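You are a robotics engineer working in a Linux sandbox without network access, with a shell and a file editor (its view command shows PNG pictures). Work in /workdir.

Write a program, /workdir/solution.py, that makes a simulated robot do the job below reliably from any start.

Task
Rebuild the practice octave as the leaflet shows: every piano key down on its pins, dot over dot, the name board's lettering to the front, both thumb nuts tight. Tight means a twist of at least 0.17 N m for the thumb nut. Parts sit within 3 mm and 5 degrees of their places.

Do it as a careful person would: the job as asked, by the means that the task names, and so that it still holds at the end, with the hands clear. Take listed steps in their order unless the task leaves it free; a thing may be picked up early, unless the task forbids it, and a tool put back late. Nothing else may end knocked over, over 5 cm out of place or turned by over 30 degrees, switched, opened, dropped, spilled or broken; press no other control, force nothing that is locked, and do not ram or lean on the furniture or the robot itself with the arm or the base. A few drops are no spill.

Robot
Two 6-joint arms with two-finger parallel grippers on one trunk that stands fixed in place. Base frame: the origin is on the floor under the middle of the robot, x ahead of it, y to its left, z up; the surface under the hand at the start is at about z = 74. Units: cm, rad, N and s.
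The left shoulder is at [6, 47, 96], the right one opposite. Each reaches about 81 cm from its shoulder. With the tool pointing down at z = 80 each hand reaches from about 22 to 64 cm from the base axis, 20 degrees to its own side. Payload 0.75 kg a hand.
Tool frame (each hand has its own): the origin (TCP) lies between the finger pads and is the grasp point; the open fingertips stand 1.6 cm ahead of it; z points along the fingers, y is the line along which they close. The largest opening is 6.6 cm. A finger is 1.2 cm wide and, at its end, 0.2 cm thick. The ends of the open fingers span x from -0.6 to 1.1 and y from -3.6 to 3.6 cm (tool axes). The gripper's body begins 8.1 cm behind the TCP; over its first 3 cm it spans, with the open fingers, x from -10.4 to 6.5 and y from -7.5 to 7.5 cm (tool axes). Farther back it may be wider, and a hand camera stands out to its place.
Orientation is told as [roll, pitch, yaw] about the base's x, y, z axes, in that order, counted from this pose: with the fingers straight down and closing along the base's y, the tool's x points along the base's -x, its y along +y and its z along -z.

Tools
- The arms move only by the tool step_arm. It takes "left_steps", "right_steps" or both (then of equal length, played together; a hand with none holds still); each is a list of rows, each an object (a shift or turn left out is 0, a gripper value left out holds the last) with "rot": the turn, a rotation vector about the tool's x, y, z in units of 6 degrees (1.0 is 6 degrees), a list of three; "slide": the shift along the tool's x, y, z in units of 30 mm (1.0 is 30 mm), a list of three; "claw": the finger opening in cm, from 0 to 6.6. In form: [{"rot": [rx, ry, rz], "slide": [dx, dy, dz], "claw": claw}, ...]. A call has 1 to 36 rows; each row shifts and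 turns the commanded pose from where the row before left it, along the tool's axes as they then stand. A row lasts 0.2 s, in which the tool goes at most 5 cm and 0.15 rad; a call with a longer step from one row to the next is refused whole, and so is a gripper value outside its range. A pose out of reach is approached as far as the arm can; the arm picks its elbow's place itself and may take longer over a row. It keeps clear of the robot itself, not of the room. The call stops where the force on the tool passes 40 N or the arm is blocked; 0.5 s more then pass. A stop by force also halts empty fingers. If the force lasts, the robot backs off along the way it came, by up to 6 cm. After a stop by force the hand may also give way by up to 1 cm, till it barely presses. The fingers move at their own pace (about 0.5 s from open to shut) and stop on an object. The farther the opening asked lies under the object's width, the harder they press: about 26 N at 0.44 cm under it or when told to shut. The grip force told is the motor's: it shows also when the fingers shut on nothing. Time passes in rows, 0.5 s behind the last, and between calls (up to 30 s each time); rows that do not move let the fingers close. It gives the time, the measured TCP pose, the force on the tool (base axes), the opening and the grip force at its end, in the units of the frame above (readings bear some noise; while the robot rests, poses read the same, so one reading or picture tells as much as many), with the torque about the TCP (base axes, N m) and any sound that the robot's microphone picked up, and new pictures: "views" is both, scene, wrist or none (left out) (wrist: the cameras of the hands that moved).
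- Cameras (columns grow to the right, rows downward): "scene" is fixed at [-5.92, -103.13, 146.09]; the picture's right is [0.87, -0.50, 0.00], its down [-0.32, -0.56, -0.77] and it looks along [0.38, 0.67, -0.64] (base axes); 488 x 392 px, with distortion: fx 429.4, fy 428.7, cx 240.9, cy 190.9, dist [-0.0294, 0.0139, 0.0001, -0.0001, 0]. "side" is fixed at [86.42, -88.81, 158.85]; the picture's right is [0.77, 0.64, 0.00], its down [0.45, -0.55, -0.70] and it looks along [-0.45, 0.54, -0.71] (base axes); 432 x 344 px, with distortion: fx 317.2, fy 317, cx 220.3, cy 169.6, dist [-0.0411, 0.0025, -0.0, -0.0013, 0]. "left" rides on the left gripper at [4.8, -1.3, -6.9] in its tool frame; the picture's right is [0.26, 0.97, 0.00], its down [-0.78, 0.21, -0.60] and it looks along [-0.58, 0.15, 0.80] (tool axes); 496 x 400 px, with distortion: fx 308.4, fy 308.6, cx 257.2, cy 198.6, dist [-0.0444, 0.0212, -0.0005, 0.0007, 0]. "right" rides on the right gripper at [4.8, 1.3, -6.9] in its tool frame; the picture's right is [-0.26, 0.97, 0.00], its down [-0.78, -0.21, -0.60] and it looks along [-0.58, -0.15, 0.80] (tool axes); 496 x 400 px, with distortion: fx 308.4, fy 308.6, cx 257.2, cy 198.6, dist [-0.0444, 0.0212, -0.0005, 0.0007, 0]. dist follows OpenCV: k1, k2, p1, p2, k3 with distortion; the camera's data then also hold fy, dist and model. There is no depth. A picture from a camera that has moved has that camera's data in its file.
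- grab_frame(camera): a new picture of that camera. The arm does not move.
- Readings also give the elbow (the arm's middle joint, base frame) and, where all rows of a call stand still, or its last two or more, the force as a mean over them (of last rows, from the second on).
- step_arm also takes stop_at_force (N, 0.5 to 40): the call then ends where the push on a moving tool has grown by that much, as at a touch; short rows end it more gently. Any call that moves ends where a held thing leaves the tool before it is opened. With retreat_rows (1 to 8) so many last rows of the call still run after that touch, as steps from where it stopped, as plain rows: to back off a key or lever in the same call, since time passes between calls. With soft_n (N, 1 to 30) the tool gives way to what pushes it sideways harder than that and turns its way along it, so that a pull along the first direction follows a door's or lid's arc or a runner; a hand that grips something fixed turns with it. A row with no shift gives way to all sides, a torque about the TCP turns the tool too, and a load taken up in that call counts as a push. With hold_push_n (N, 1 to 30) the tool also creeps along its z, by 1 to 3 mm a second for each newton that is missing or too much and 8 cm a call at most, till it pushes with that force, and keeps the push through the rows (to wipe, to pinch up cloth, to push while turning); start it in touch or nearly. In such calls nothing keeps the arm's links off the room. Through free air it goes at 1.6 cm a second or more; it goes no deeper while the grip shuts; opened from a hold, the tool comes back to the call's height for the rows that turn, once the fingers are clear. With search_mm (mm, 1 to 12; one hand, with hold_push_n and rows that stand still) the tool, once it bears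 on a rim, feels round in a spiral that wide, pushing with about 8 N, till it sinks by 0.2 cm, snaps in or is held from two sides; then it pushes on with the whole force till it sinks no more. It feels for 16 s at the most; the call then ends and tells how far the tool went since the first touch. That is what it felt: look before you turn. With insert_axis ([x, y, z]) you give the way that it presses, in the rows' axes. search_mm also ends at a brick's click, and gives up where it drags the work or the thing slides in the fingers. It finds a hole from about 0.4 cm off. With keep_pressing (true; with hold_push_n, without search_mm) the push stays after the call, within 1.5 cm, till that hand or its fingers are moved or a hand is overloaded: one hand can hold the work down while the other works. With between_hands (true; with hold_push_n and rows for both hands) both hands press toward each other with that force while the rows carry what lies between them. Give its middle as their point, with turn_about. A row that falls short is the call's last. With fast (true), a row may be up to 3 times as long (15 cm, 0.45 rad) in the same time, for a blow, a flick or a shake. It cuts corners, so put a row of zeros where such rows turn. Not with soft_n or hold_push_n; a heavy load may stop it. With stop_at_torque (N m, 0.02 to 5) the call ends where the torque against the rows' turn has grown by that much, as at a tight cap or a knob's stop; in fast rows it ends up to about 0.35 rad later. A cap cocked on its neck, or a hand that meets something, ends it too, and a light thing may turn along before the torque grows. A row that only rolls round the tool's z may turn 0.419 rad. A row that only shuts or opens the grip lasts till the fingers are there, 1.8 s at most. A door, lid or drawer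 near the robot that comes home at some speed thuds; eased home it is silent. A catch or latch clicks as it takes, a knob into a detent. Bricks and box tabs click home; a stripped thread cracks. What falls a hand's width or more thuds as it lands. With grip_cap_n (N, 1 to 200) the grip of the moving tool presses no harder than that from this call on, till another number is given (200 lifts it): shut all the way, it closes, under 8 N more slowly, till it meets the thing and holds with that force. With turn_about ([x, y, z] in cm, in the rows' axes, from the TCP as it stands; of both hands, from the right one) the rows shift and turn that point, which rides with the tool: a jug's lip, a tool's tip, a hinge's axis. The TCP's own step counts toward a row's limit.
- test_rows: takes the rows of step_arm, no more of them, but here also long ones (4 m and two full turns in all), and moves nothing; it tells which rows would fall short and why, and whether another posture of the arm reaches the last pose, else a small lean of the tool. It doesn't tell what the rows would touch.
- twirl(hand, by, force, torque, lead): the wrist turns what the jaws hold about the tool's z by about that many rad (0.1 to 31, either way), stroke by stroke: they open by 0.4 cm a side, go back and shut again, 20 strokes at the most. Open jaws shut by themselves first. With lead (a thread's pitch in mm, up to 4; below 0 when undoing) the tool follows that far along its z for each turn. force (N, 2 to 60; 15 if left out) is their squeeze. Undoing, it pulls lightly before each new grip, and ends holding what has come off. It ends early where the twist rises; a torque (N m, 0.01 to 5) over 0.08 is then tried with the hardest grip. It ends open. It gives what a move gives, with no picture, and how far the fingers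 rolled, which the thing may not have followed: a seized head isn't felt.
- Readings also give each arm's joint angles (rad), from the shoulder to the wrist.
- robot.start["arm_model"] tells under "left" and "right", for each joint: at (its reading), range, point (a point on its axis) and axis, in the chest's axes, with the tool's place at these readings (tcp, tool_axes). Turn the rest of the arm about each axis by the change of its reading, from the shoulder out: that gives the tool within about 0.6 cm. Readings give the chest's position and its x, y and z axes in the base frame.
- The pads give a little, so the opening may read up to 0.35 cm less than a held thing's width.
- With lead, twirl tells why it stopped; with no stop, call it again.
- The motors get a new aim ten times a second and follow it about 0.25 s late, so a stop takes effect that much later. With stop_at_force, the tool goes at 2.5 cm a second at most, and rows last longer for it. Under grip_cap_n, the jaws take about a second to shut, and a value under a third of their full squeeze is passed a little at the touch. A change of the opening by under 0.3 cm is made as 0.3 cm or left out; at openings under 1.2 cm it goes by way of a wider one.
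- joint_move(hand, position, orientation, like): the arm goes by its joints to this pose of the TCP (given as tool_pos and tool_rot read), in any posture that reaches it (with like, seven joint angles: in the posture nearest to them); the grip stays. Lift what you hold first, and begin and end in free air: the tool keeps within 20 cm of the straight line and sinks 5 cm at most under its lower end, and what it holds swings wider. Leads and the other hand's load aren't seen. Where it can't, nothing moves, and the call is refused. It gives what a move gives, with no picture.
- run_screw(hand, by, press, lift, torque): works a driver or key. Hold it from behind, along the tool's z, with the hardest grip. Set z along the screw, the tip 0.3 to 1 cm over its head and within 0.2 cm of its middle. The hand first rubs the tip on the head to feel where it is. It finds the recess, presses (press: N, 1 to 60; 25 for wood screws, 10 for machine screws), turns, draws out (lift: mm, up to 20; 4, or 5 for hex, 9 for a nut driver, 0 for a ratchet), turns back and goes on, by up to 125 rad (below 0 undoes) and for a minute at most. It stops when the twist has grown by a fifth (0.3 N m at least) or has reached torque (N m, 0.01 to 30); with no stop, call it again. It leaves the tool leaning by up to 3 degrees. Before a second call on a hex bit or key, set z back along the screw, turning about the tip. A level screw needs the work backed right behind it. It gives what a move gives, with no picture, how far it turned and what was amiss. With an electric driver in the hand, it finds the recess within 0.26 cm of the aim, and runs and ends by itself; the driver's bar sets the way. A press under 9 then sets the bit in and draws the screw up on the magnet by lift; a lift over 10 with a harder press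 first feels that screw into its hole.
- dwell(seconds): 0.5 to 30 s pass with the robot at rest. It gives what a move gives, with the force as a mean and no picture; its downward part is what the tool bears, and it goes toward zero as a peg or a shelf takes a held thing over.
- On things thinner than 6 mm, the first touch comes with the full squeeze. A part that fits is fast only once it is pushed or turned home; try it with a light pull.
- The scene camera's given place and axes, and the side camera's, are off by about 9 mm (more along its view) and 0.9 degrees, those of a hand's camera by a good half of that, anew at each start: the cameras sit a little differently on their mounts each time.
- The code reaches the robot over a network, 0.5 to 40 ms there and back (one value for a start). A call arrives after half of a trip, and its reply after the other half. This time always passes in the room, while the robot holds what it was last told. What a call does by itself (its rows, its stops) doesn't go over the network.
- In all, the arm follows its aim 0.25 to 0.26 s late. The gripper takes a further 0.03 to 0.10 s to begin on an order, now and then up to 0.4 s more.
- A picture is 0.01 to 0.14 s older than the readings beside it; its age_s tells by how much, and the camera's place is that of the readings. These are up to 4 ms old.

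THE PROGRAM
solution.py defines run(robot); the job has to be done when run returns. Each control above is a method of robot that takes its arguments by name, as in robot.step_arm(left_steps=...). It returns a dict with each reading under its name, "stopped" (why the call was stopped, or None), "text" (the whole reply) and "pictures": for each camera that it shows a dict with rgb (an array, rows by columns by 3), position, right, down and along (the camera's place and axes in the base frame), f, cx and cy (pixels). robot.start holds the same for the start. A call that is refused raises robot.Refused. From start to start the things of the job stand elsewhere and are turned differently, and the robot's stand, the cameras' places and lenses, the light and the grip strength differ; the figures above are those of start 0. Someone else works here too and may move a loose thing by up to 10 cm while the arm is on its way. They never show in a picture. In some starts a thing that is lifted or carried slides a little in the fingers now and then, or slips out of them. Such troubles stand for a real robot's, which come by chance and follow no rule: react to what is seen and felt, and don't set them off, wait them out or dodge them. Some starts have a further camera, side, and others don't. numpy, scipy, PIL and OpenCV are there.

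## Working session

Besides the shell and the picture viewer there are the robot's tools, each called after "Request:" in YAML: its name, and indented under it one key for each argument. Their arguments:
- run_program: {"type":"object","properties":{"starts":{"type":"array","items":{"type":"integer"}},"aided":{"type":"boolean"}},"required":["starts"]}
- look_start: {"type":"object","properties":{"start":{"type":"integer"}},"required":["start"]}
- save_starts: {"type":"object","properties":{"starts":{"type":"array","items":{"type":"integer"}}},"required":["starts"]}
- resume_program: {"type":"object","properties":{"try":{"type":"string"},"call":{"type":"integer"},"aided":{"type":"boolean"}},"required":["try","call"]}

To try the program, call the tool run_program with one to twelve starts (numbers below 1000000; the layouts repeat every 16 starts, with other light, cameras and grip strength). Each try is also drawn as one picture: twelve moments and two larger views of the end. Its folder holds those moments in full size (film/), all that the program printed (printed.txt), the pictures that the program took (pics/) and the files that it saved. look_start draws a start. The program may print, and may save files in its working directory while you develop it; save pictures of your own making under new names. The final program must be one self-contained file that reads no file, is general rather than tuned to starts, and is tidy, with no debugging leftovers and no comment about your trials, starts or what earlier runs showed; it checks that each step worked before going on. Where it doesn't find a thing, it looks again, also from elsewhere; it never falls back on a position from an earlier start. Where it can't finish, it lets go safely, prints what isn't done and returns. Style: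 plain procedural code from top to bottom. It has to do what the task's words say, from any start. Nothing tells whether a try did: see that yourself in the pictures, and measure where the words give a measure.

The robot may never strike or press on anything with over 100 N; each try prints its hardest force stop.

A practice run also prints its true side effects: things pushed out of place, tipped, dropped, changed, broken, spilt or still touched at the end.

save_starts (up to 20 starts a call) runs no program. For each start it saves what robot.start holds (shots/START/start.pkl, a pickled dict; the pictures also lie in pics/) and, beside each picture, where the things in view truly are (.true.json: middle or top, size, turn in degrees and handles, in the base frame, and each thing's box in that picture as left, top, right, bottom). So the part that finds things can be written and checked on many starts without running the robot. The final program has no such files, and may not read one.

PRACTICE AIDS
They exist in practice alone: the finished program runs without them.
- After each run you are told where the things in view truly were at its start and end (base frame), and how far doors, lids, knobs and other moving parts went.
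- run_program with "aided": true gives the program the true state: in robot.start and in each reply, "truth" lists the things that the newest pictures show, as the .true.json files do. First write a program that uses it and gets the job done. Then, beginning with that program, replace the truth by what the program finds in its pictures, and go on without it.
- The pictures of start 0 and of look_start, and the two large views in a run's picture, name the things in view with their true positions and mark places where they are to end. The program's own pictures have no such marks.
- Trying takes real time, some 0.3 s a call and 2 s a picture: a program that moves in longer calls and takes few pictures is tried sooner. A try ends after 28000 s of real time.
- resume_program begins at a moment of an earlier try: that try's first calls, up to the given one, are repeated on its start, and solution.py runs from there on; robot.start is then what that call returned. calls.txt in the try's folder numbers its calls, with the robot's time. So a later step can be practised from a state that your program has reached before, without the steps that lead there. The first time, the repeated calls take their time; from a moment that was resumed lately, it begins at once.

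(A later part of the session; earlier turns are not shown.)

View /workdir/tmp/a.png

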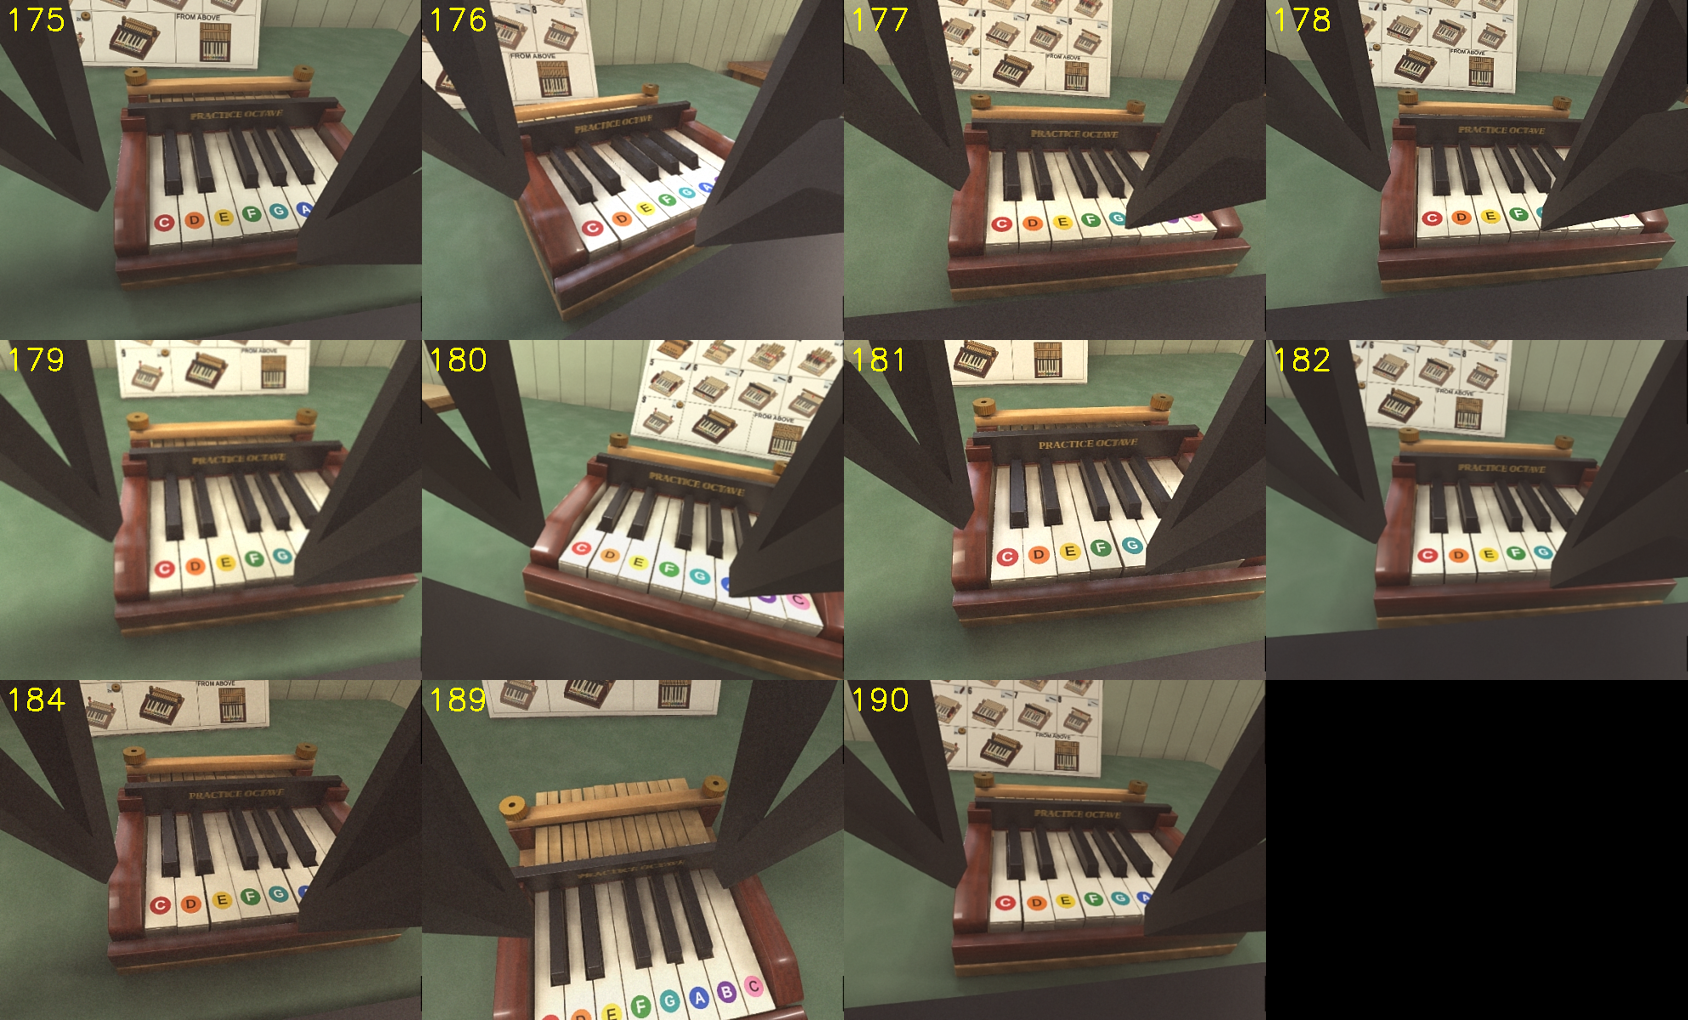

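```bash
cd /workdir && ls && ls runs | tail -30 && ps aux --sort=-%mem | head -5 && free -m
```

```text
__pycache__
build.sh
bundle.py
calls.py
camp.py
chk.py
dev.py
ed.py
endviews.py
ex_cal.py
ex_lib.py
ex_nut.py
final.py
fit_finger.py
fit_frame.py
fit_frame2.py
fit_frame3.py
fit_kin.py
fit_kin2.py
fit_parts.py
fit_parts2.py
fit_sag.py
fit_sag2.py
fit_sag3.py
fit_sag4.py
fit_sag5.py
fit_sag6.py
lg.py
lk.py
main.py
main_cheek.py
main_drop.py
main_name.py
memprof.py
mk.sh
mock.py
models_dev.py
nt.sh
nutcrop.py
ortho.py
pics
rec.py
runs
shim.py
shots
show.py
solution.py
src
st.py
start0
sv.py
synth.py
sysid.py
sysid2.py
t_col.py
t_col2.py
t_dbg.py
t_dot.py
t_far.py
t_ff.py
t_find.py
t_fric.py
t_letter.py
t_loc.py
t_loc2.py
t_loc3.py
t_mount.py
t_nut.py
t_parts.py
t_plan.py
t_rank.py
t_search.py
t_seek.py
t_survey.py
t_syn.py
t_view.py
t_wide.py
t_z.py
t_zoom.py
tmp
tp.sh
tr.py
two.sh
042_start178
042_start179
042_start180
042_start181
042_start182
042_start184
042_start189
042_start190
900_start1
900_start101
900_start1017
900_start1018
900_start102
900_start1020
900_start1022
900_start1023
900_start1026
900_start1027
900_start1028
900_start103
900_start1037
900_start104
900_start2
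900_start2001
900_start2003
900_start2004
900_start3
900_start4
900_start5
900_start6
USER       PID %CPU %MEM    VSZ   RSS TTY      STAT START   TIME COMMAND
root         1  0.5  0.3  65216 12812 ?        S<Ll 07:38   1:19 /process_api --firecracker-init --addr 0.0.0.0:2024 --max-ws-buffer-size 32768 --block-local-connections --log-vsock-port 5002 --control-vsock-port 5001 --listen-vsock-port 2024 --tcp-readiness-only --auth-required
agent     2620  0.0  0.1   5780  4760 ?        Ss   07:45   0:00 bash /dev/fd/3
agent     4436  0.0  0.1   7112  4220 ?        R    11:23   0:00 ps aux --sort=-%mem
               total        used        free      shared  buff/cache   available
Mem:            3984         370        2969          13         903        3614
Swap:              0           0           0
```

```bash
cd /workdir && cat final.py && cat chk.py && wc -l src/*.py
```

```text
# final.py : writes the clean, self-contained program (src/*.py without the logging lines) to the given path
import glob, re, sys
lines = ''.join(open(f).read() for f in sorted(glob.glob('/workdir/src/*.py'))).split('\n')
open(sys.argv[1], 'w').write('\n'.join(l for l in lines if not re.search(r'\b(note|checkpoint)\(', l)))
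# chk.py FILE: undefined global names, unused top-level names
import sys, ast, builtins, dis, types
src=open(sys.argv[1]).read(); code=compile(src,'s','exec'); top={i.argval for i in dis.get_instructions(code) if i.opname=='STORE_NAME'}
used=set()
def walk(c):
    for i in dis.get_instructions(c):
        if i.opname in('LOAD_GLOBAL','LOAD_NAME'):
            used.add(i.argval)
            if i.argval not in top and not hasattr(builtins,i.argval) and i.argval!='__name__': print('undefined',i.argval,'in',c.co_name)
    for k in c.co_consts:
        if isinstance(k,types.CodeType): walk(k)
walk(code); print('unused',sorted(top-used-{'run','__doc__'}))
   139 src/a_geo.py
    19 src/b_fing.py
   194 src/b_parts.py
   148 src/c_vis.py
   191 src/d_arm.py
   139 src/e_fit.py
   173 src/f_find.py
   357 src/g_survey.py
   185 src/h_room.py
   176 src/i_start.py
   587 src/j_hold.py
   437 src/k_fit.py
  2745 total
Run 029: 10/12 (2 OOM-killed). Run 030 = dev build tmp/src_v30 on 120-128,130
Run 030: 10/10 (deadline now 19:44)
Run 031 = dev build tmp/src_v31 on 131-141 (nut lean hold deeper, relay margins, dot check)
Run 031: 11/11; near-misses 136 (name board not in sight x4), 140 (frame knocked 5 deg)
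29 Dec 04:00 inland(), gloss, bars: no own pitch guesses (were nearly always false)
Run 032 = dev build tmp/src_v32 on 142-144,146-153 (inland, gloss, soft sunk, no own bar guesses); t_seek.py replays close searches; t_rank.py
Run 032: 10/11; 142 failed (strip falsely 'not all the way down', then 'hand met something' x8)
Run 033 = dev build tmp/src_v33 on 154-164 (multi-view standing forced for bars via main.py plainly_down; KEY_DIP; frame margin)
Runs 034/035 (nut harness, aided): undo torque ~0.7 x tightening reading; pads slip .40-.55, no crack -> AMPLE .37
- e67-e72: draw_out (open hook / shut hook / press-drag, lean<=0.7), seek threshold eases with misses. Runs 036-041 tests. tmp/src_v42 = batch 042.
```

```bash
cd /workdir && cat src/k_fit.py
```

```text
# ---------------------------------------------------------------- fitting the parts

LENGTHWISE = np.array([0.5, 0.03, 0.1, 0.004, 0.02, 0.006])
ON_PINS = np.array([0.1, 0.1, 0.5, 0.02, 0.04, 0.01])
ON_STUD = np.array([0.03, 0.03, 0.4, 0.01, 0.01, 1e-3])
PROBES = ((0, 0), (0, 0), (0.12, 0), (-0.12, 0), (0, 0.12), (0, -0.12), (0.25, 0), (-0.25, 0))  # along and across a part
THREAD_PITCH, THREAD_START = 0.1, 0.63
STROKE = 2.3  # rad each way
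TIGHT, FIRM, AMPLE = 0.25, 0.29, 0.37  # N m as read, of which about 0.06 is the wrist's friction


def sidestep(bench, arm, part):
    """A shift that keeps the part off its neighbours till it is down by its pins; the strip's end then shows against the keys."""
    y = part.place[1, 3]
    shifts = {"cheek": (-0.8, 0.05 * y, 0), "strip": (-0.8, 3.5 * arm.sign, 0), "white": (0, -0.04 * y, 0), "wide": (0, -0.04 * y, 0)}
    return bench.frame.pose[:3, :3] @ shifts.get(part.kind, (0, 0, 0))


def call_helper(bench, arm, part):
    """Brings the free hand's camera to where it sees an end of the long part that the arm holds over its place."""
    helper = other_arm(bench, arm)
    point = apply(bench.frame.pose, part.place[:3, 3] + (0, helper.sign * 8, part.entry + 2 * (part.kind == "strip")))
    a = viewpoint(bench, helper, point, -helper.sign * 0.5, distance=20, slant=0.7)
    if a is None:
        return None
    travel(bench, helper, a, claw=6.6)
    return helper


def realign(bench, match):
    """Where the newest shot matches the frame badly, fits it anew from a little aside, since like edges lie close together there."""
    shot = bench.shot
    tried = [(match.overall + 0.05, shot.slack, match)]
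    for way in (X, -X, Y, -Y) if match.overall < 0.35 else ():
        shot.slack = np.r_[0.35 * way @ camera_pose(shot)[:3, :3], 0, 0, 0]
        match = refine([shot], bench.things, {}, MEDIUM)[bench.frame]
        tried.append((match.overall, shot.slack, match))
    score, shot.slack, match = max(tried, key=lambda item: item[0])
    if len(tried) > 1: note("REALIGN", [item[0] for item in tried], shot.slack)
    trim_by(bench, shot)
    return match


def measure(bench, arm, helper=None):
    """Measures the held part against the frame, and makes sure that neither has shifted much."""
    part, hold = arm.held, arm.hold
    check_frame(bench, realign(bench, inspect(bench, arm)[bench.frame]))
    if helper:
        above = gap(bench.frame.pose @ part.place, part.pose)[2] > part.entry - 0.5
        others = [slid(part.grip, *way) for way in ((1, 0), (-1, 0), (2, 0), (-2, 0), (0, 0.12), (0, -0.12)) if above]
        best_grip(bench, snap(bench, helper), part, LENGTHWISE, ([part.grip], others), 0.25)
    slip = untwist(part.grip @ hold.tool)
    if norm(slip[3:]) > 0.2 or norm(slip[:3]) > 2:
        note("slip", slip)
        raise Setback(f"the {part.name} has slid in the hand")


def lower(bench, arm, seat):
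    """Lowers the held part toward the pose seat while it bears on nothing; a key's head swings clear of its neighbour's."""
    part = arm.held
    pin = pose(apply(seat, (BALANCE_X - part.place[0, 3], part.tail, 0)))
    swung = pin @ flat_pose(0, 0, 0, part.swing) @ inverse(pin) @ seat
    for height in (*[part.entry - 1] * (part.entry - 1 > part.drop), part.drop, part.drop - 0.2):
        if bearing(bench, arm) < TOUCH and gap(seat, part.pose)[2] > part.drop + part.leeway / 2:
            move(bench, arm, shifted(swung, Z * height) @ inverse(part.grip), pace=0.12, free=False)
            note("down", gap(seat, part.pose), bench.reply[arm.side + "_contact_force"])
    if part.swing:
        move(bench, arm, shifted(seat, Z * gap(seat, part.pose)[2]) @ inverse(part.grip), free=False)
        note("swung", gap(seat, part.pose), bench.reply[arm.side + "_contact_force"])


def work_in(bench, arm, seat):
    """Lowers the name board on a zigzag: one end finds its slot while the other rests on its post, and then that one."""
    part = arm.held
    for top, bottom, along in ((part.entry, 2.1, -0.4), (2.1, 0.9, 0.3), (0.9, 0.5, 0.3), (0.9, 0.5, -0.3)):
        if gap(seat, part.pose)[2] > 1.0:
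            zigzag = [seat @ pose((along, 0.3 * (-1) ** n, height)) for n, height in enumerate(np.arange(top, bottom, -0.12))]
            stations = [a @ inverse(part.grip) for a in (*zigzag, seat @ pose((along / 2, 0, bottom)))]
            move(bench, arm, *stations, pace=0.05, free=False)
            note("zigzag", gap(seat, part.pose), bench.reply[arm.side + "_contact_force"])
    if gap(seat, part.pose)[2] < 1.1:
        move(bench, arm, seat @ inverse(part.grip), pace=0.1, free=False)


def over(bench, part, place, height, aside=0):
    """The tool's pose that holds the part so high above a place on the frame."""
    return shifted(bench.frame.pose @ place, Z * height + aside) @ inverse(part.grip)


def come_down(bench, arm, place, helper):
    """Measures the held part high above its place, and brings it down to the tips of its pins, but a little aside."""
    part = arm.held
    aside = sidestep(bench, arm, part)
    measure(bench, arm, helper)
    if part.clear > part.entry + 1:
        arrive(bench, arm, drawn_in(arm, over(bench, part, place, part.clear, aside)), 0.25)
        if helper:
            measure(bench, arm, helper)
        arrive(bench, arm, drawn_in(arm, over(bench, part, place, part.entry + 0.1, aside), 0.1), 0.25, pace=0.5)
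        measure(bench, arm)


def thread(bench, arm, place, aside, helper):
    """Tries to get the held part down on its place; tells whether it went, and else lifts it off again."""
    part = arm.held
    arrive(bench, arm, over(bench, part, place, part.entry, aside), 0.12, pace=0.5)
    measure(bench, arm, helper)
    hover = over(bench, part, place, part.entry, aside)
    if max(np.abs(gap(hover @ part.grip, part.pose)) * [1, 1, 0.4, 12, 12, 12]) > 0.1:
        arrive(bench, arm, hover, 0.1)
    note("hover", gap(bench.frame.pose @ place, part.pose), bearing(bench, arm))
    (work_in if part.kind == "name" else lower)(bench, arm, shifted(bench.frame.pose @ place, aside))
    if part.kind != "strip":  # there the fingers press keys down, which would mislead the cameras
        measure(bench, arm, helper)
    error = gap(bench.frame.pose @ place, part.pose)
    note("threaded", error, bench.reply[arm.side + "_contact_force"])
    if error[2] < part.drop + part.leeway and norm(error[:2]) < 0.4 and norm(error[3:5]) < 0.04:
        return True
    move(bench, arm, shifted(arm.pose, Z * (part.entry - error[2] + part.form.high[0] * norm(error[3:5]))), pace=0.3)
    measure(bench, arm, helper)
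    return False


def fit(bench, arm, place):
    """Threads the part that the arm holds onto its pins or into its slots."""
    part = arm.held
    high = drawn_in(arm, over(bench, part, place, part.clear + 0.4, sidestep(bench, arm, part)))
    travel(bench, arm, high)
    helper = call_helper(bench, arm, part) if part.kind in BARS else None
    come_down(bench, arm, place, helper)
    for probe in PROBES:
        if thread(bench, arm, place, (bench.frame.pose @ place)[:3, :2] @ probe, None if part.kind == "strip" else helper):
            return
        if part.kind == "strip":
            arrive(bench, arm, high, 0.3, pace=0.5)
            come_down(bench, arm, place, helper)
    raise Setback(f"the {part.name} does not go in")


def withdraw(bench, arm):
    move(bench, arm, drawn_in(arm, shifted(arm.pose, Z * 6)), pace=0.5)


def nut_grip(bench, arm, nut, height, angle):
    """The tool's pose on a nut that stands so far above its seat, with the wrist's last joint at this angle."""
    a = shifted(bench.frame.pose @ nut.place, Z * height) @ holds(nut)[0].tool
    return a @ twist(np.r_[0, 0, 0, Z * (angle - joints_for(arm, a)[0, 5])])


def turn_tight(bench, arm):
    """Turns a nut that has met its seat on in small steps till the twist is ample or grows no more; gives that twist."""
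    twists, reached = [0], 0
    while (reached < AMPLE and len(twists) < np.clip(np.argmax(twists) + 4, 6, 11)
           and arm.opening > arm.held.width - 0.4 and arm.joints[5] < 2.85):
        play(bench, arm, rows_to(arm, [arm.aim @ twist(np.r_[0, 0, 0, Z * 0.04])]) + [{}])
        twists.append(bench.reply[arm.side + "_moment"][2])
        reached = np.mean(sorted(twists)[-2:])
        note("tight", twists[-1], arm.opening)
    return reached


def stroke(bench, arm, nut, height):
    """Turns the nut in the hand as far as the wrist goes and lets it go; gives the twist reached on its seat, or 0.

    A nut that may not have taken its thread yet is pressed on the stud, and let go only when it is down on it.
    """
    def off(aside, above):
        error = gap(bench.frame.pose @ nut.place, nut.pose)
        return loose and (norm(error[:2]) > aside or error[2] > THREAD_START + above)

    loose = height > THREAD_START - 0.08
    end = nut_grip(bench, arm, nut, height - (0.4 if loose else THREAD_PITCH * STROKE / np.pi), STROKE)
    ended = move(bench, arm, end, pace=0.5 if height < 0.15 else 1.25, free=False, stop_at_torque=0.12)
    note("turned", arm.joints[5], gap(bench.frame.pose @ nut.place, nut.pose)[:3], bench.reply[arm.side + "_contact_force"], bench.reply[arm.side + "_moment"])
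    for deeper in (0.1, 0.3):
        if off(np.inf, 0.12):
            move(bench, arm, shifted(end, -Z * deeper), pace=0.12, free=False)
            note("pressed", gap(bench.frame.pose @ nut.place, nut.pose)[:3])
    if off(0.35, np.inf):
        inspect(bench, arm)
        note("aside", gap(bench.frame.pose @ nut.place, nut.pose)[:3])
    if off(0.45, 0.12):
        nut.base = None
        raise Setback("the thumb nut does not go down on its stud")
    reached = turn_tight(bench, arm) if height < 0.22 and not ended else 0
    let_go(bench, arm, 1.4)
    return reached


def nut_height(bench, arm, nut, height):
    """With the open fingers round the nut, looks how far it stands above its seat."""
    for angle in (-STROKE, 0, STROKE):
        arrive(bench, arm, nut_grip(bench, arm, nut, height, angle), 0.4, pace=1.25)
        nut.pose = shifted(bench.frame.pose @ nut.place, Z * height)
        matches = look(bench, arm, {nut: ON_STUD})
        error = gap(bench.frame.pose @ nut.place, nut.pose)
        note("nut", error, matches[nut].overall, matches[nut].share, matches[nut].count, matches[bench.frame].overall, bench.shot.slack)
        check_frame(bench, matches[bench.frame])
        if matches[nut].overall > 0.24 and norm(error[:2]) < 0.25:
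            return error[2]
    lose(nut)
    raise Setback("the thumb nut is not on its stud")


def tighten(bench, nut):
    """Runs a nut that is on its stud down stroke by stroke, and turns it firm, or as tight as three grips on its seat get it."""
    arm, height, twists = max(bench.arms, key=lambda arm: spare_reach(arm, nut_grip(bench, arm, nut, 0, 0))[0]), 0.5, []
    if norm(arm.pose[:3, 3] - nut.pose[:3, 3]) > 3:
        make_way(bench, arm)
        travel(bench, arm, drawn_in(arm, nut_grip(bench, arm, nut, 4, -STROKE)), claw=nut.width + 1.4)
        check_frame(bench, look(bench, arm, {})[bench.frame])
    for _ in range(18):
        height = nut_height(bench, arm, nut, height)
        if height < -0.25:
            nut.pose, nut.base = bench.frame.pose @ nut.place @ turned_over(nut, X * np.pi), None
            raise Setback("the thumb nut sits upside down on its stud")
        arrive(bench, arm, nut_grip(bench, arm, nut, height, -STROKE), 0.1, pace=1.25)
        set_fingers(bench, arm, 0)
        arm.held, arm.hold, nut.holder, nut.grip = nut, holds(nut)[0], arm, inverse(arm.pose) @ nut.pose
        twists.append(stroke(bench, arm, nut, height))
        if max(twists) >= (FIRM if np.count_nonzero(twists) < 3 else TIGHT):
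            return withdraw(bench, arm)
    raise Setback("the thumb nut does not get tight")


def ends_off(bench, part):
    """How far the part's two ends lie off their places."""
    ends = np.outer((part.form.low[0], part.form.high[0]), X)
    return apply(inverse(bench.frame.pose @ part.place) @ part.pose, ends) - ends


def check_marks(bench, shots, part):
    """Makes sure that a part in its place shows its lettering or the right dot; a key mistaken for another is taken off again."""
    if part.kind == "name" and lettered_side(shots, bench.things, part) == -1:
        part.pose, part.base = part.pose @ flat_pose(0, 0, 0, np.pi), None
        raise Setback("the name board's lettering faces the back")
    seated = part.kind in ("white", "wide") and np.abs(ends_off(bench, part)).max() < 0.4
    name = dot_name(shots, bench.things, part) if seated else None
    note("dot", part.name, name)
    for other in loose_parts(bench):
        if other.name == name:
            part.pose, part.base, other.pose = other.pose, None, part.pose
            raise Setback(f"the {name} sits in the place of the {part.name}")


def standing(bench, part):
    """Looks at a part's place from aslant, and at either end too unless the part is plainly down.

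    Gives how far its two ends stand above their places, or None where it is not there.
    """
    frame, reach, telling, offset = bench.frame, 0.6 * part.form.high[0], [], None
    for along, yaw, slant in ((-7 * (part.kind in KEYS), 0.0, 0.7), (-reach, 0.5, 0.5), (reach, -0.5, 0.4)):
        part.pose, part.base = frame.pose @ part.place, frame
        point = apply(part.pose, (along, 0, 1.5))
        arm = min(bench.arms, key=lambda arm: norm(point - arm.shoulder) + 0.4 * norm(point - arm.pose[:3, 3]))
        shots = view(bench, arm, point, yaw, distance=19, slant=slant)
        if not shots:
            continue
        check_frame(bench, refine(shots, bench.things, {frame: lying(frame.pose, 0.3, 0.02)}, MEDIUM)[frame])
        match = refine(telling + shots, bench.things, {part: ON_PINS}, MEDIUM)[part]
        ends = ends_off(bench, part)
        note("checked", match.overall, match.share, match.count, gap(frame.pose @ part.place, part.pose), ends[:, 2], len(telling), arm.side, shots[0].slack)
        if match.overall > 0.24 and np.abs(ends[:, 1]).max() < 0.4 and ends[:, 2].min() > -0.9:
            telling, offset = telling + shots, inverse(frame.pose) @ part.pose
            if ends[:, 2].max() < 0.22:
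                break
    if not telling:
        return None
    part.pose = frame.pose @ offset
    check_marks(bench, telling, part)
    return ends_off(bench, part)[:, 2]


def secure(bench, part):
    """Makes sure that a part that was put on the frame is all the way down, and a nut tight.

    A part that has been seen to a second time is judged by its middle.
    """
    if part.kind == "nut":
        tighten(bench, part)
    heights = standing(bench, part)
    if heights is None:
        lose(part)
        raise Setback(f"the {part.name} is not in its place")
    if (heights.mean() if part.faulted else heights.max()) > 0.28:
        part.base, part.askew, part.faulted = part.base if part.kind == "nut" else None, True, True
        raise Setback(f"the {part.name} is not all the way down")
    part.pose, part.done = bench.frame.pose @ part.place, True


def bring(bench, part):
    """Takes a loose part one stage on: within reach, upright, to a relay or into its place."""
    covers = [other for other in near(bench, part, 0) if other.base and other.kind in ("name", "rail", "nut")]
    if any(other.pose[2, 3] > part.pose[2, 3] + 1 for other in covers):
        raise Setback(f"the {part.name} lies under fitted parts")
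    placed = Record(**{**vars(part), "pose": bench.frame.pose @ part.place})
    if make_room(bench, [other for other in near(bench, placed, 0) if other is not part]):
        return
    plan = make_plan(bench, part)
    if (plan is None or plan.cost > 8) and make_room(bench, obstacles(bench, part, plan)):
        return
    if plan is None:
        far = remoteness(bench, part.pose[:3, 3]) > 5
        neighbours = [other for reach in (1, 3, 6, 10) for other in near(bench, part, reach)]
        if (far and draw_out(bench, part)) or make_room(bench, neighbours) or draw_out(bench, part):
            return
        lose(part)
        raise Setback(f"the hands cannot get at the {part.name}")
    note("==", part.name, plan.arm.side, plan.cost, plan.hold.pitch, plan.hold.roll, plan.relay is not None)
    try:
        take(bench, plan.arm, part, plan.hold)
    except Setback:
        plan.hold.cost += 0.4  # so that another hold is tried next
        if part.askew and part.pose is not None:
            lose(part)
        raise
    if plan.relay is not None:
        return set_down(bench, plan.arm, plan)
    if plan.place is None:
        return set_upright(bench, part)
    fit(bench, plan.arm, plan.place)
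    part.base = bench.frame
    if part.kind == "nut":
        stroke(bench, plan.arm, part, THREAD_START)
    else:
        let_go(bench, plan.arm, 0.4)
        withdraw(bench, plan.arm)


# ---------------------------------------------------------------- the job

def advance(bench, part):
    """Does what is next to be done with a part; tells whether it is finished."""
    part.sought = False
    seek_all(bench)
    if part.pose is None:
        raise Setback(f"the {part.name} is not in sight")
    if part.base is None:
        bring(bench, part)
    if part.base:
        secure(bench, part)
    return part.done


def move_frame(bench, choose_shift):
    """Shifts the frame if that is called for; tells whether it stands well."""
    seek_all(bench)
    shift = choose_shift(bench)
    if shift.any():
        clear_way(bench, shift)
        shift_frame(bench, shift)
    return not shift.any()


def free_hands(bench):
    """Lifts the hands off the work, finds the frame again if it is in doubt and lays down what is held."""
    for arm in bench.arms:
        if arm.held and arm.held.base:
            let_go(bench, arm, 1.4)
        if arm.pose[2, 3] < 88:
            withdraw(bench, arm)
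    if bench.doubt is not None:
        seek_frame(bench)
    for arm in bench.arms:
        if arm.held:
            set_down(bench, arm)
    bench.upset = False


def persist(bench, tries, step, *arguments):
    """Repeats a step till it tells that it is finished, and frees the hands after each setback."""
    for _ in range(tries):
        checkpoint(bench)
        try:
            if bench.upset:
                free_hands(bench)
            if step(bench, *arguments):
                return True
        except (Setback, ValueError, cv2.error) as setback:  # the latter two where a picture cannot be worked out
            note("SETBACK", setback)
            print(f"Setback: {setback}.")
            bench.upset = True
    return False


def review(bench):
    """Looks the whole octave over with both hands; what does not look right counts as not done."""
    frame, shots = bench.frame, []
    for arm, (x, yaw) in itertools.product(bench.arms, ((3, 0.0), (15, -0.7))):
        shots += view(bench, arm, apply(frame.pose, (x, 5 * arm.sign, 4)), yaw * arm.sign, distance=22, slant=0.6)
    check_frame(bench, refine(shots, bench.things, {frame: lying(frame.pose, 0.3, 0.02)}, MEDIUM)[frame])
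    for part in bench.parts:
        match = refine(shots, bench.things, {part: ON_PINS}, MEDIUM[1:], slack=None)[part]
        note("review", part.name, match.overall, match.count, ends_off(bench, part).ravel())
        part.done = not absent(match) and ends_off(bench, part)[:, 1:].max() < 0.3
        part.pose = frame.pose @ part.place
    return True


def assemble(bench):
    """Fits the parts that are not done, in the leaflet's order; stops at the first that will not go."""
    return all(part.done or persist(bench, 12, advance, part) for part in bench.parts)


def park(bench):
    for arm in bench.arms:
        make_way(bench, arm)
    return True


def put_down(bench):
    """Lowers what a hand still holds till it rests on whatever is under it, and lets it go."""
    for arm in bench.arms:
        if arm.held:
            drop = apply(arm.held.pose, part_points(arm.held))[:, 2].min() - TABLE
            move(bench, arm, shifted(arm.pose, -Z * drop), pace=0.15, free=False, stop_at_force=10)
            let_go(bench, arm, 1.2)
            withdraw(bench, arm)
    return True


def run(robot):
    bench = set_up(robot)
    if persist(bench, 3, survey):
        persist(bench, 2, complete_survey)
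        persist(bench, 4, move_frame, shift_to_work)
        if assemble(bench) and persist(bench, 2, review):
            assemble(bench)
        if not persist(bench, 4, move_frame, shift_back):
            print("Not done: putting the frame back where it stood.")
    if not persist(bench, 3, park):
        bench.upset = False
        persist(bench, 1, put_down)
    left = [part.name for part in bench.parts if not part.done]
    print(f"Not done: {', '.join(left)}." if left else "The octave is rebuilt and both thumb nuts are tight.")
```

```bash
cd /workdir && cat nt.sh && ls runs/042_start184 && W=200 ./nt.sh 042 184 0 100000 "tight|stroke|nut" | head -70
```

```text
# nt.sh RUN START from to [grep pattern]
awk -v a=$3 -v b=$4 '{n=substr($1,2)+0; if (n>=a && n<=b) print}' runs/$(printf %03d $1)_start$2/notes.txt | grep -v "! stops so far[^(]*$" | grep -E "${5:-.}" | sed 's/array(//g; s/  */ /g; s/\[ /[/g; s/ \]/]/g; s/ t=[0-9]*//' | cut -c1-${W:-170}
calls.txt
film
film.png
log.pk
looks.pk
notes.txt
pics
printed.txt
solution.py
state_0.pkl
state_101.pkl
state_125.pkl
state_148.pkl
state_172.pkl
state_177.pkl
state_203.pkl
state_228.pkl
state_251.pkl
state_267.pkl
state_291.pkl
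state_314.pkl
state_330.pkl
state_350.pkl
state_366.pkl
state_388.pkl
state_404.pkl
state_425.pkl
state_44.pkl
state_445.pkl
state_464.pkl
state_480.pkl
state_504.pkl
state_527.pkl
state_555.pkl
state_573.pkl
state_602.pkl
state_61.pkl
state_626.pkl
state_641.pkl
state_805.pkl
state_84.pkl
state_892.pkl
state_901.pklawk: fatal: cannot open file `runs/034_start184/notes.txt' for reading: No such file or directory
```

```bash
cd /workdir && W=190 ./nt.sh 42 184 641 900 "tight|turned|nut|pressed|aside|SETBACK|==" | head -120
```

```text
[641] == thumb nut right 0.0 0 0 False
[643] sight thumb nut right 0.62 0.59 101.0 [-0.224 -0.028 0. 0. -0. 0.003] [0.071 -0.12 0.015 0.001 0.002 -0.002]
[645] sight thumb nut right 0.62 0.6 123.0 [-0.018 0.025 0. 0. 0. 0.002] [0.113 -0.126 0.006 0.001 0.001 -0.001]
[656] turned 2.34 [0.003 -0.009 0.443] [-13.5, -13.3, -5.7] [0.2, -0.22, 0.02]
[659] nut [-0.026 -0.009 0.6 -0. -0.004 -0.] 0.66 0.65 135.0 0.42 [-0.051 0. 0.072 0.002 0.002 0.001]
[663] turned 2.34 [-0.05 -0.012 0.489] [-15.7, -14.3, 0.1] [0.19, -0.23, 0.03]
[666] nut [-0.024 -0.008 0.531 -0.001 -0.004 -0.] 0.65 0.64 131.0 0.45 [-0.021 -0.016 0.097 0. -0.001 0.001]
[672] turned 2.34 [-0.162 -0.001 0.492] [-1.5, -0.4, -1.1] [-0.12, 0.13, 0.03]
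[675] nut [-0.03 -0.013 0.46 -0.002 -0.005 -0.] 0.67 0.65 143.0 0.42 [-0.099 0.014 0.077 0.001 0.001 -0.001]
[681] turned 2.35 [-0.033 0.036 0.411] [-2.4, -1.6, 0.5] [0.02, 0.08, 0.08]
[684] nut [-0.021 -0.013 0.387 0.001 -0.005 -0.] 0.66 0.64 135.0 0.43 [-0.101 0.01 0.083 0.001 0.001 0.]
[688] turned 2.35 [-0.052 0.053 0.338] [-4.0, -4.2, -0.9] [-0.13, 0.1, 0.02]
[691] nut [-0.029 -0.007 0.308 -0. -0.004 -0.] 0.65 0.63 135.0 0.42 [-0.11 0.022 0.089 0.002 0. 0.001]
[694] turned 2.34 [-0.061 0.054 0.257] [-2.1, -2.2, 0.0] [-0.16, 0.12, 0.02]
[697] nut [-0.027 -0.009 0.236 0. -0.005 -0.] 0.67 0.66 135.0 0.43 [-0.113 0.024 0.095 0.001 0.001 -0.001]
[703] turned 2.35 [-0.057 0.067 0.176] [4.8, 4.7, 0.8] [-0.11, 0.19, 0.05]
[706] nut [-0.03 -0.011 0.153 0. -0.003 -0.] 0.64 0.63 134.0 0.44 [-0.105 -0.004 0.1 0.001 0.001 -0.001]
[710] turned 2.35 [-0.042 0.025 0.112] [-4.5, -4.1, 1.1] [0.09, -0.13, 0.06]
[713] nut [-0.03 -0.008 0.072 0.002 -0.003 0.] 0.61 0.59 135.0 0.43 [-0.088 -0.001 0.107 0.001 -0. 0.]
[717] turned 1.34 [-0.049 0.005 0.04] [3.4, 4.0, 0.0] [-0.01, 0.1, -0.1]
[718] tight 0.18 2.23
[719] tight 0.2 2.23
[720] tight 0.21 2.23
[721] tight 0.22 2.23
[722] tight 0.23 2.27
[723] tight 0.21 2.27
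[724] tight 0.22 2.3
[725] tight 0.22 2.3
[728] nut [-0.027 -0.007 0.026 0.001 -0.003 0.] 0.58 0.56 132.0 0.45 [-0.089 0.024 0.084 0.002 -0. -0.]
[734] turned -2.22 [0.07 -0.027 0.038] [1.9, 1.3, 0.8] [0.06, -0.06, -0.14]
[735] tight 0.2 2.41
[736] tight 0.21 2.41
[737] tight 0.15 2.41
[738] tight 0.15 2.38
[739] tight -0.03 2.38
[742] nut [-0.027 -0.012 0.03 0.001 -0.003 -0.] 0.58 0.55 135.0 0.43 [-0.093 0.005 0.102 0.001 -0.001 -0.]
[745] turned -2.25 [0.057 -0.015 0.041] [2.9, 1.9, -0.1] [-0.08, 0.17, -0.03]
[746] tight 0.2 2.38
[747] tight 0.23 2.38
[748] tight 0.1 2.3
[749] tight -0.03 2.27
[750] tight 0.02 2.23
[753] nut [-0.028 -0.006 0.028 0.001 -0.002 -0.] 0.61 0.6 133.0 0.42 [-0.135 0.015 0.089 0.002 0.001 -0.]
[756] turned -2.22 [-0.026 -0.014 0.038] [2.3, 1.8, -0.1] [0.01, 0.0, -0.16]
[757] tight 0.18 2.38
[758] tight 0.15 2.41
[759] tight 0.18 2.41
[760] tight 0.15 2.41
[761] tight 0.07 2.38
[764] nut [-0.026 -0.017 0.035 0.001 -0.003 -0.] 0.6 0.57 133.0 0.43 [-0.117 0.019 0.097 0.002 -0. -0.002]
[770] turned -2.23 [0.038 -0.026 0.016] [0.8, 0.1, -0.2] [0.14, -0.06, -0.11]
[771] tight 0.18 2.38
[772] tight 0.18 2.41
[773] tight 0.14 2.41
[774] tight 0.18 2.41
[775] tight 0.11 2.38
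[778] nut [-0.024 -0.019 0.037 0.001 -0.002 -0.] 0.61 0.58 132.0 0.44 [-0.156 0.022 0.092 0.002 0. -0.001]
[784] turned -2.23 [-0.016 -0.025 0.046] [2.2, 2.7, 0.6] [-0.04, 0.1, -0.15]
[785] tight 0.2 2.38
[786] tight 0.2 2.38
[787] tight 0.22 2.38
[788] tight 0.14 2.38
[789] tight 0.12 2.38
[790] tight -0.02 2.34
[793] nut [-0.024 -0.013 0.042 0.001 -0.001 -0.] 0.62 0.59 131.0 0.42 [-0.149 0.037 0.107 0.003 0.001 -0.001]
[799] turned -1.71 [0.499 -0.426 0.089] [3.9, 3.8, 1.5] [0.01, 0.05, -0.08]
[800] tight 0.29 2.12
[801] tight 0.47 2.12
[805] dot thumb nut None
[805] == thumb nut right 0.0 0 0 False
[807] sight thumb nut right 0.64 0.62 100.0 [0.19 -0.095 0. 0. 0. -0.001] [0.008 -0.104 0.092 0.001 0. 0.]
[809] sight thumb nut right 0.63 0.61 121.0 [0.015 -0.013 0. -0. -0. -0.002] [0.001 -0.067 0.087 0.001 0. -0.]
[820] turned 2.36 [0.025 -0.014 0.525] [-0.2, -0.9, 4.4] [-0.14, 0.22, 0.08]
[823] nut [-0.023 -0.047 0.524 0.004 -0.002 0.] 0.62 0.63 134.0 0.49 [0.051 -0.045 0.147 0.001 0. 0.]
[827] turned 2.35 [-0.024 -0.018 0.464] [3.3, 2.0, 0.0] [-0.12, 0.32, 0.07]
[830] nut [-0.015 -0.046 0.427 0.004 -0.002 0.] 0.63 0.65 134.0 0.49 [0.029 -0.065 0.129 0.001 0.001 0.001]
[834] turned 2.35 [-0.046 -0.067 0.366] [3.4, 2.8, 0.3] [-0.03, 0.22, 0.0]
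[837] nut [-0.014 -0.05 0.353 0.004 -0.002 -0.] 0.62 0.64 135.0 0.49 [0. -0.063 0.163 0.001 0.001 -0.001]
[841] turned 2.34 [0.044 -0.044 0.29] [-1.7, 0.6, 0.1] [-0.11, -0.13, 0.1]
[844] nut [-0.016 -0.05 0.29 0.004 -0.003 -0.] 0.61 0.63 133.0 0.49 [0.033 -0.045 0.141 0.002 0.001 0.]
[850] turned 2.35 [0.01 -0.026 0.229] [4.9, 2.9, 0.0] [-0.09, 0.22, 0.0]
[853] nut [-0.017 -0.049 0.234 0.004 -0.002 -0.] 0.61 0.62 135.0 0.49 [0.04 -0.022 0.142 0.001 0. 0.]
[857] turned 2.34 [-0.031 -0.029 0.181] [-4.6, -1.0, -0.5] [0.0, -0.1, 0.05]
[860] nut [-0.024 -0.049 0.161 0.005 -0.003 -0.] 0.63 0.64 133.0 0.49 [0.047 -0.019 0.142 0.002 0.001 0.]
[863] turned 2.35 [0.029 -0.054 0.09] [-1.8, -0.2, -0.6] [0.09, 0.24, 0.0]
[866] nut [-0.02 -0.043 0.084 0.005 -0.003 -0.] 0.61 0.62 135.0 0.49 [0.074 -0.009 0.131 0.002 0.002 -0.]
[873] turned 2.35 [0.015 -0.027 0.05] [-6.4, -1.3, -1.5] [0.21, -0.21, -0.02]
[876] nut [-0.022 -0.042 0.02 0.004 -0.003 -0.] 0.6 0.61 135.0 0.48 [0.075 -0.029 0.145 0.002 0.001 0.]
[883] turned 0.89 [0. 0.02 -0.016] [-0.7, 0.4, -0.1] [0.01, -0.23, -0.07]
[884] tight 0.36 2.23
[885] tight 0.24 2.23
[886] tight 0.25 2.27
[887] tight 0.27 2.27
[888] tight 0.16 2.3
[892] dot thumb nut None
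```

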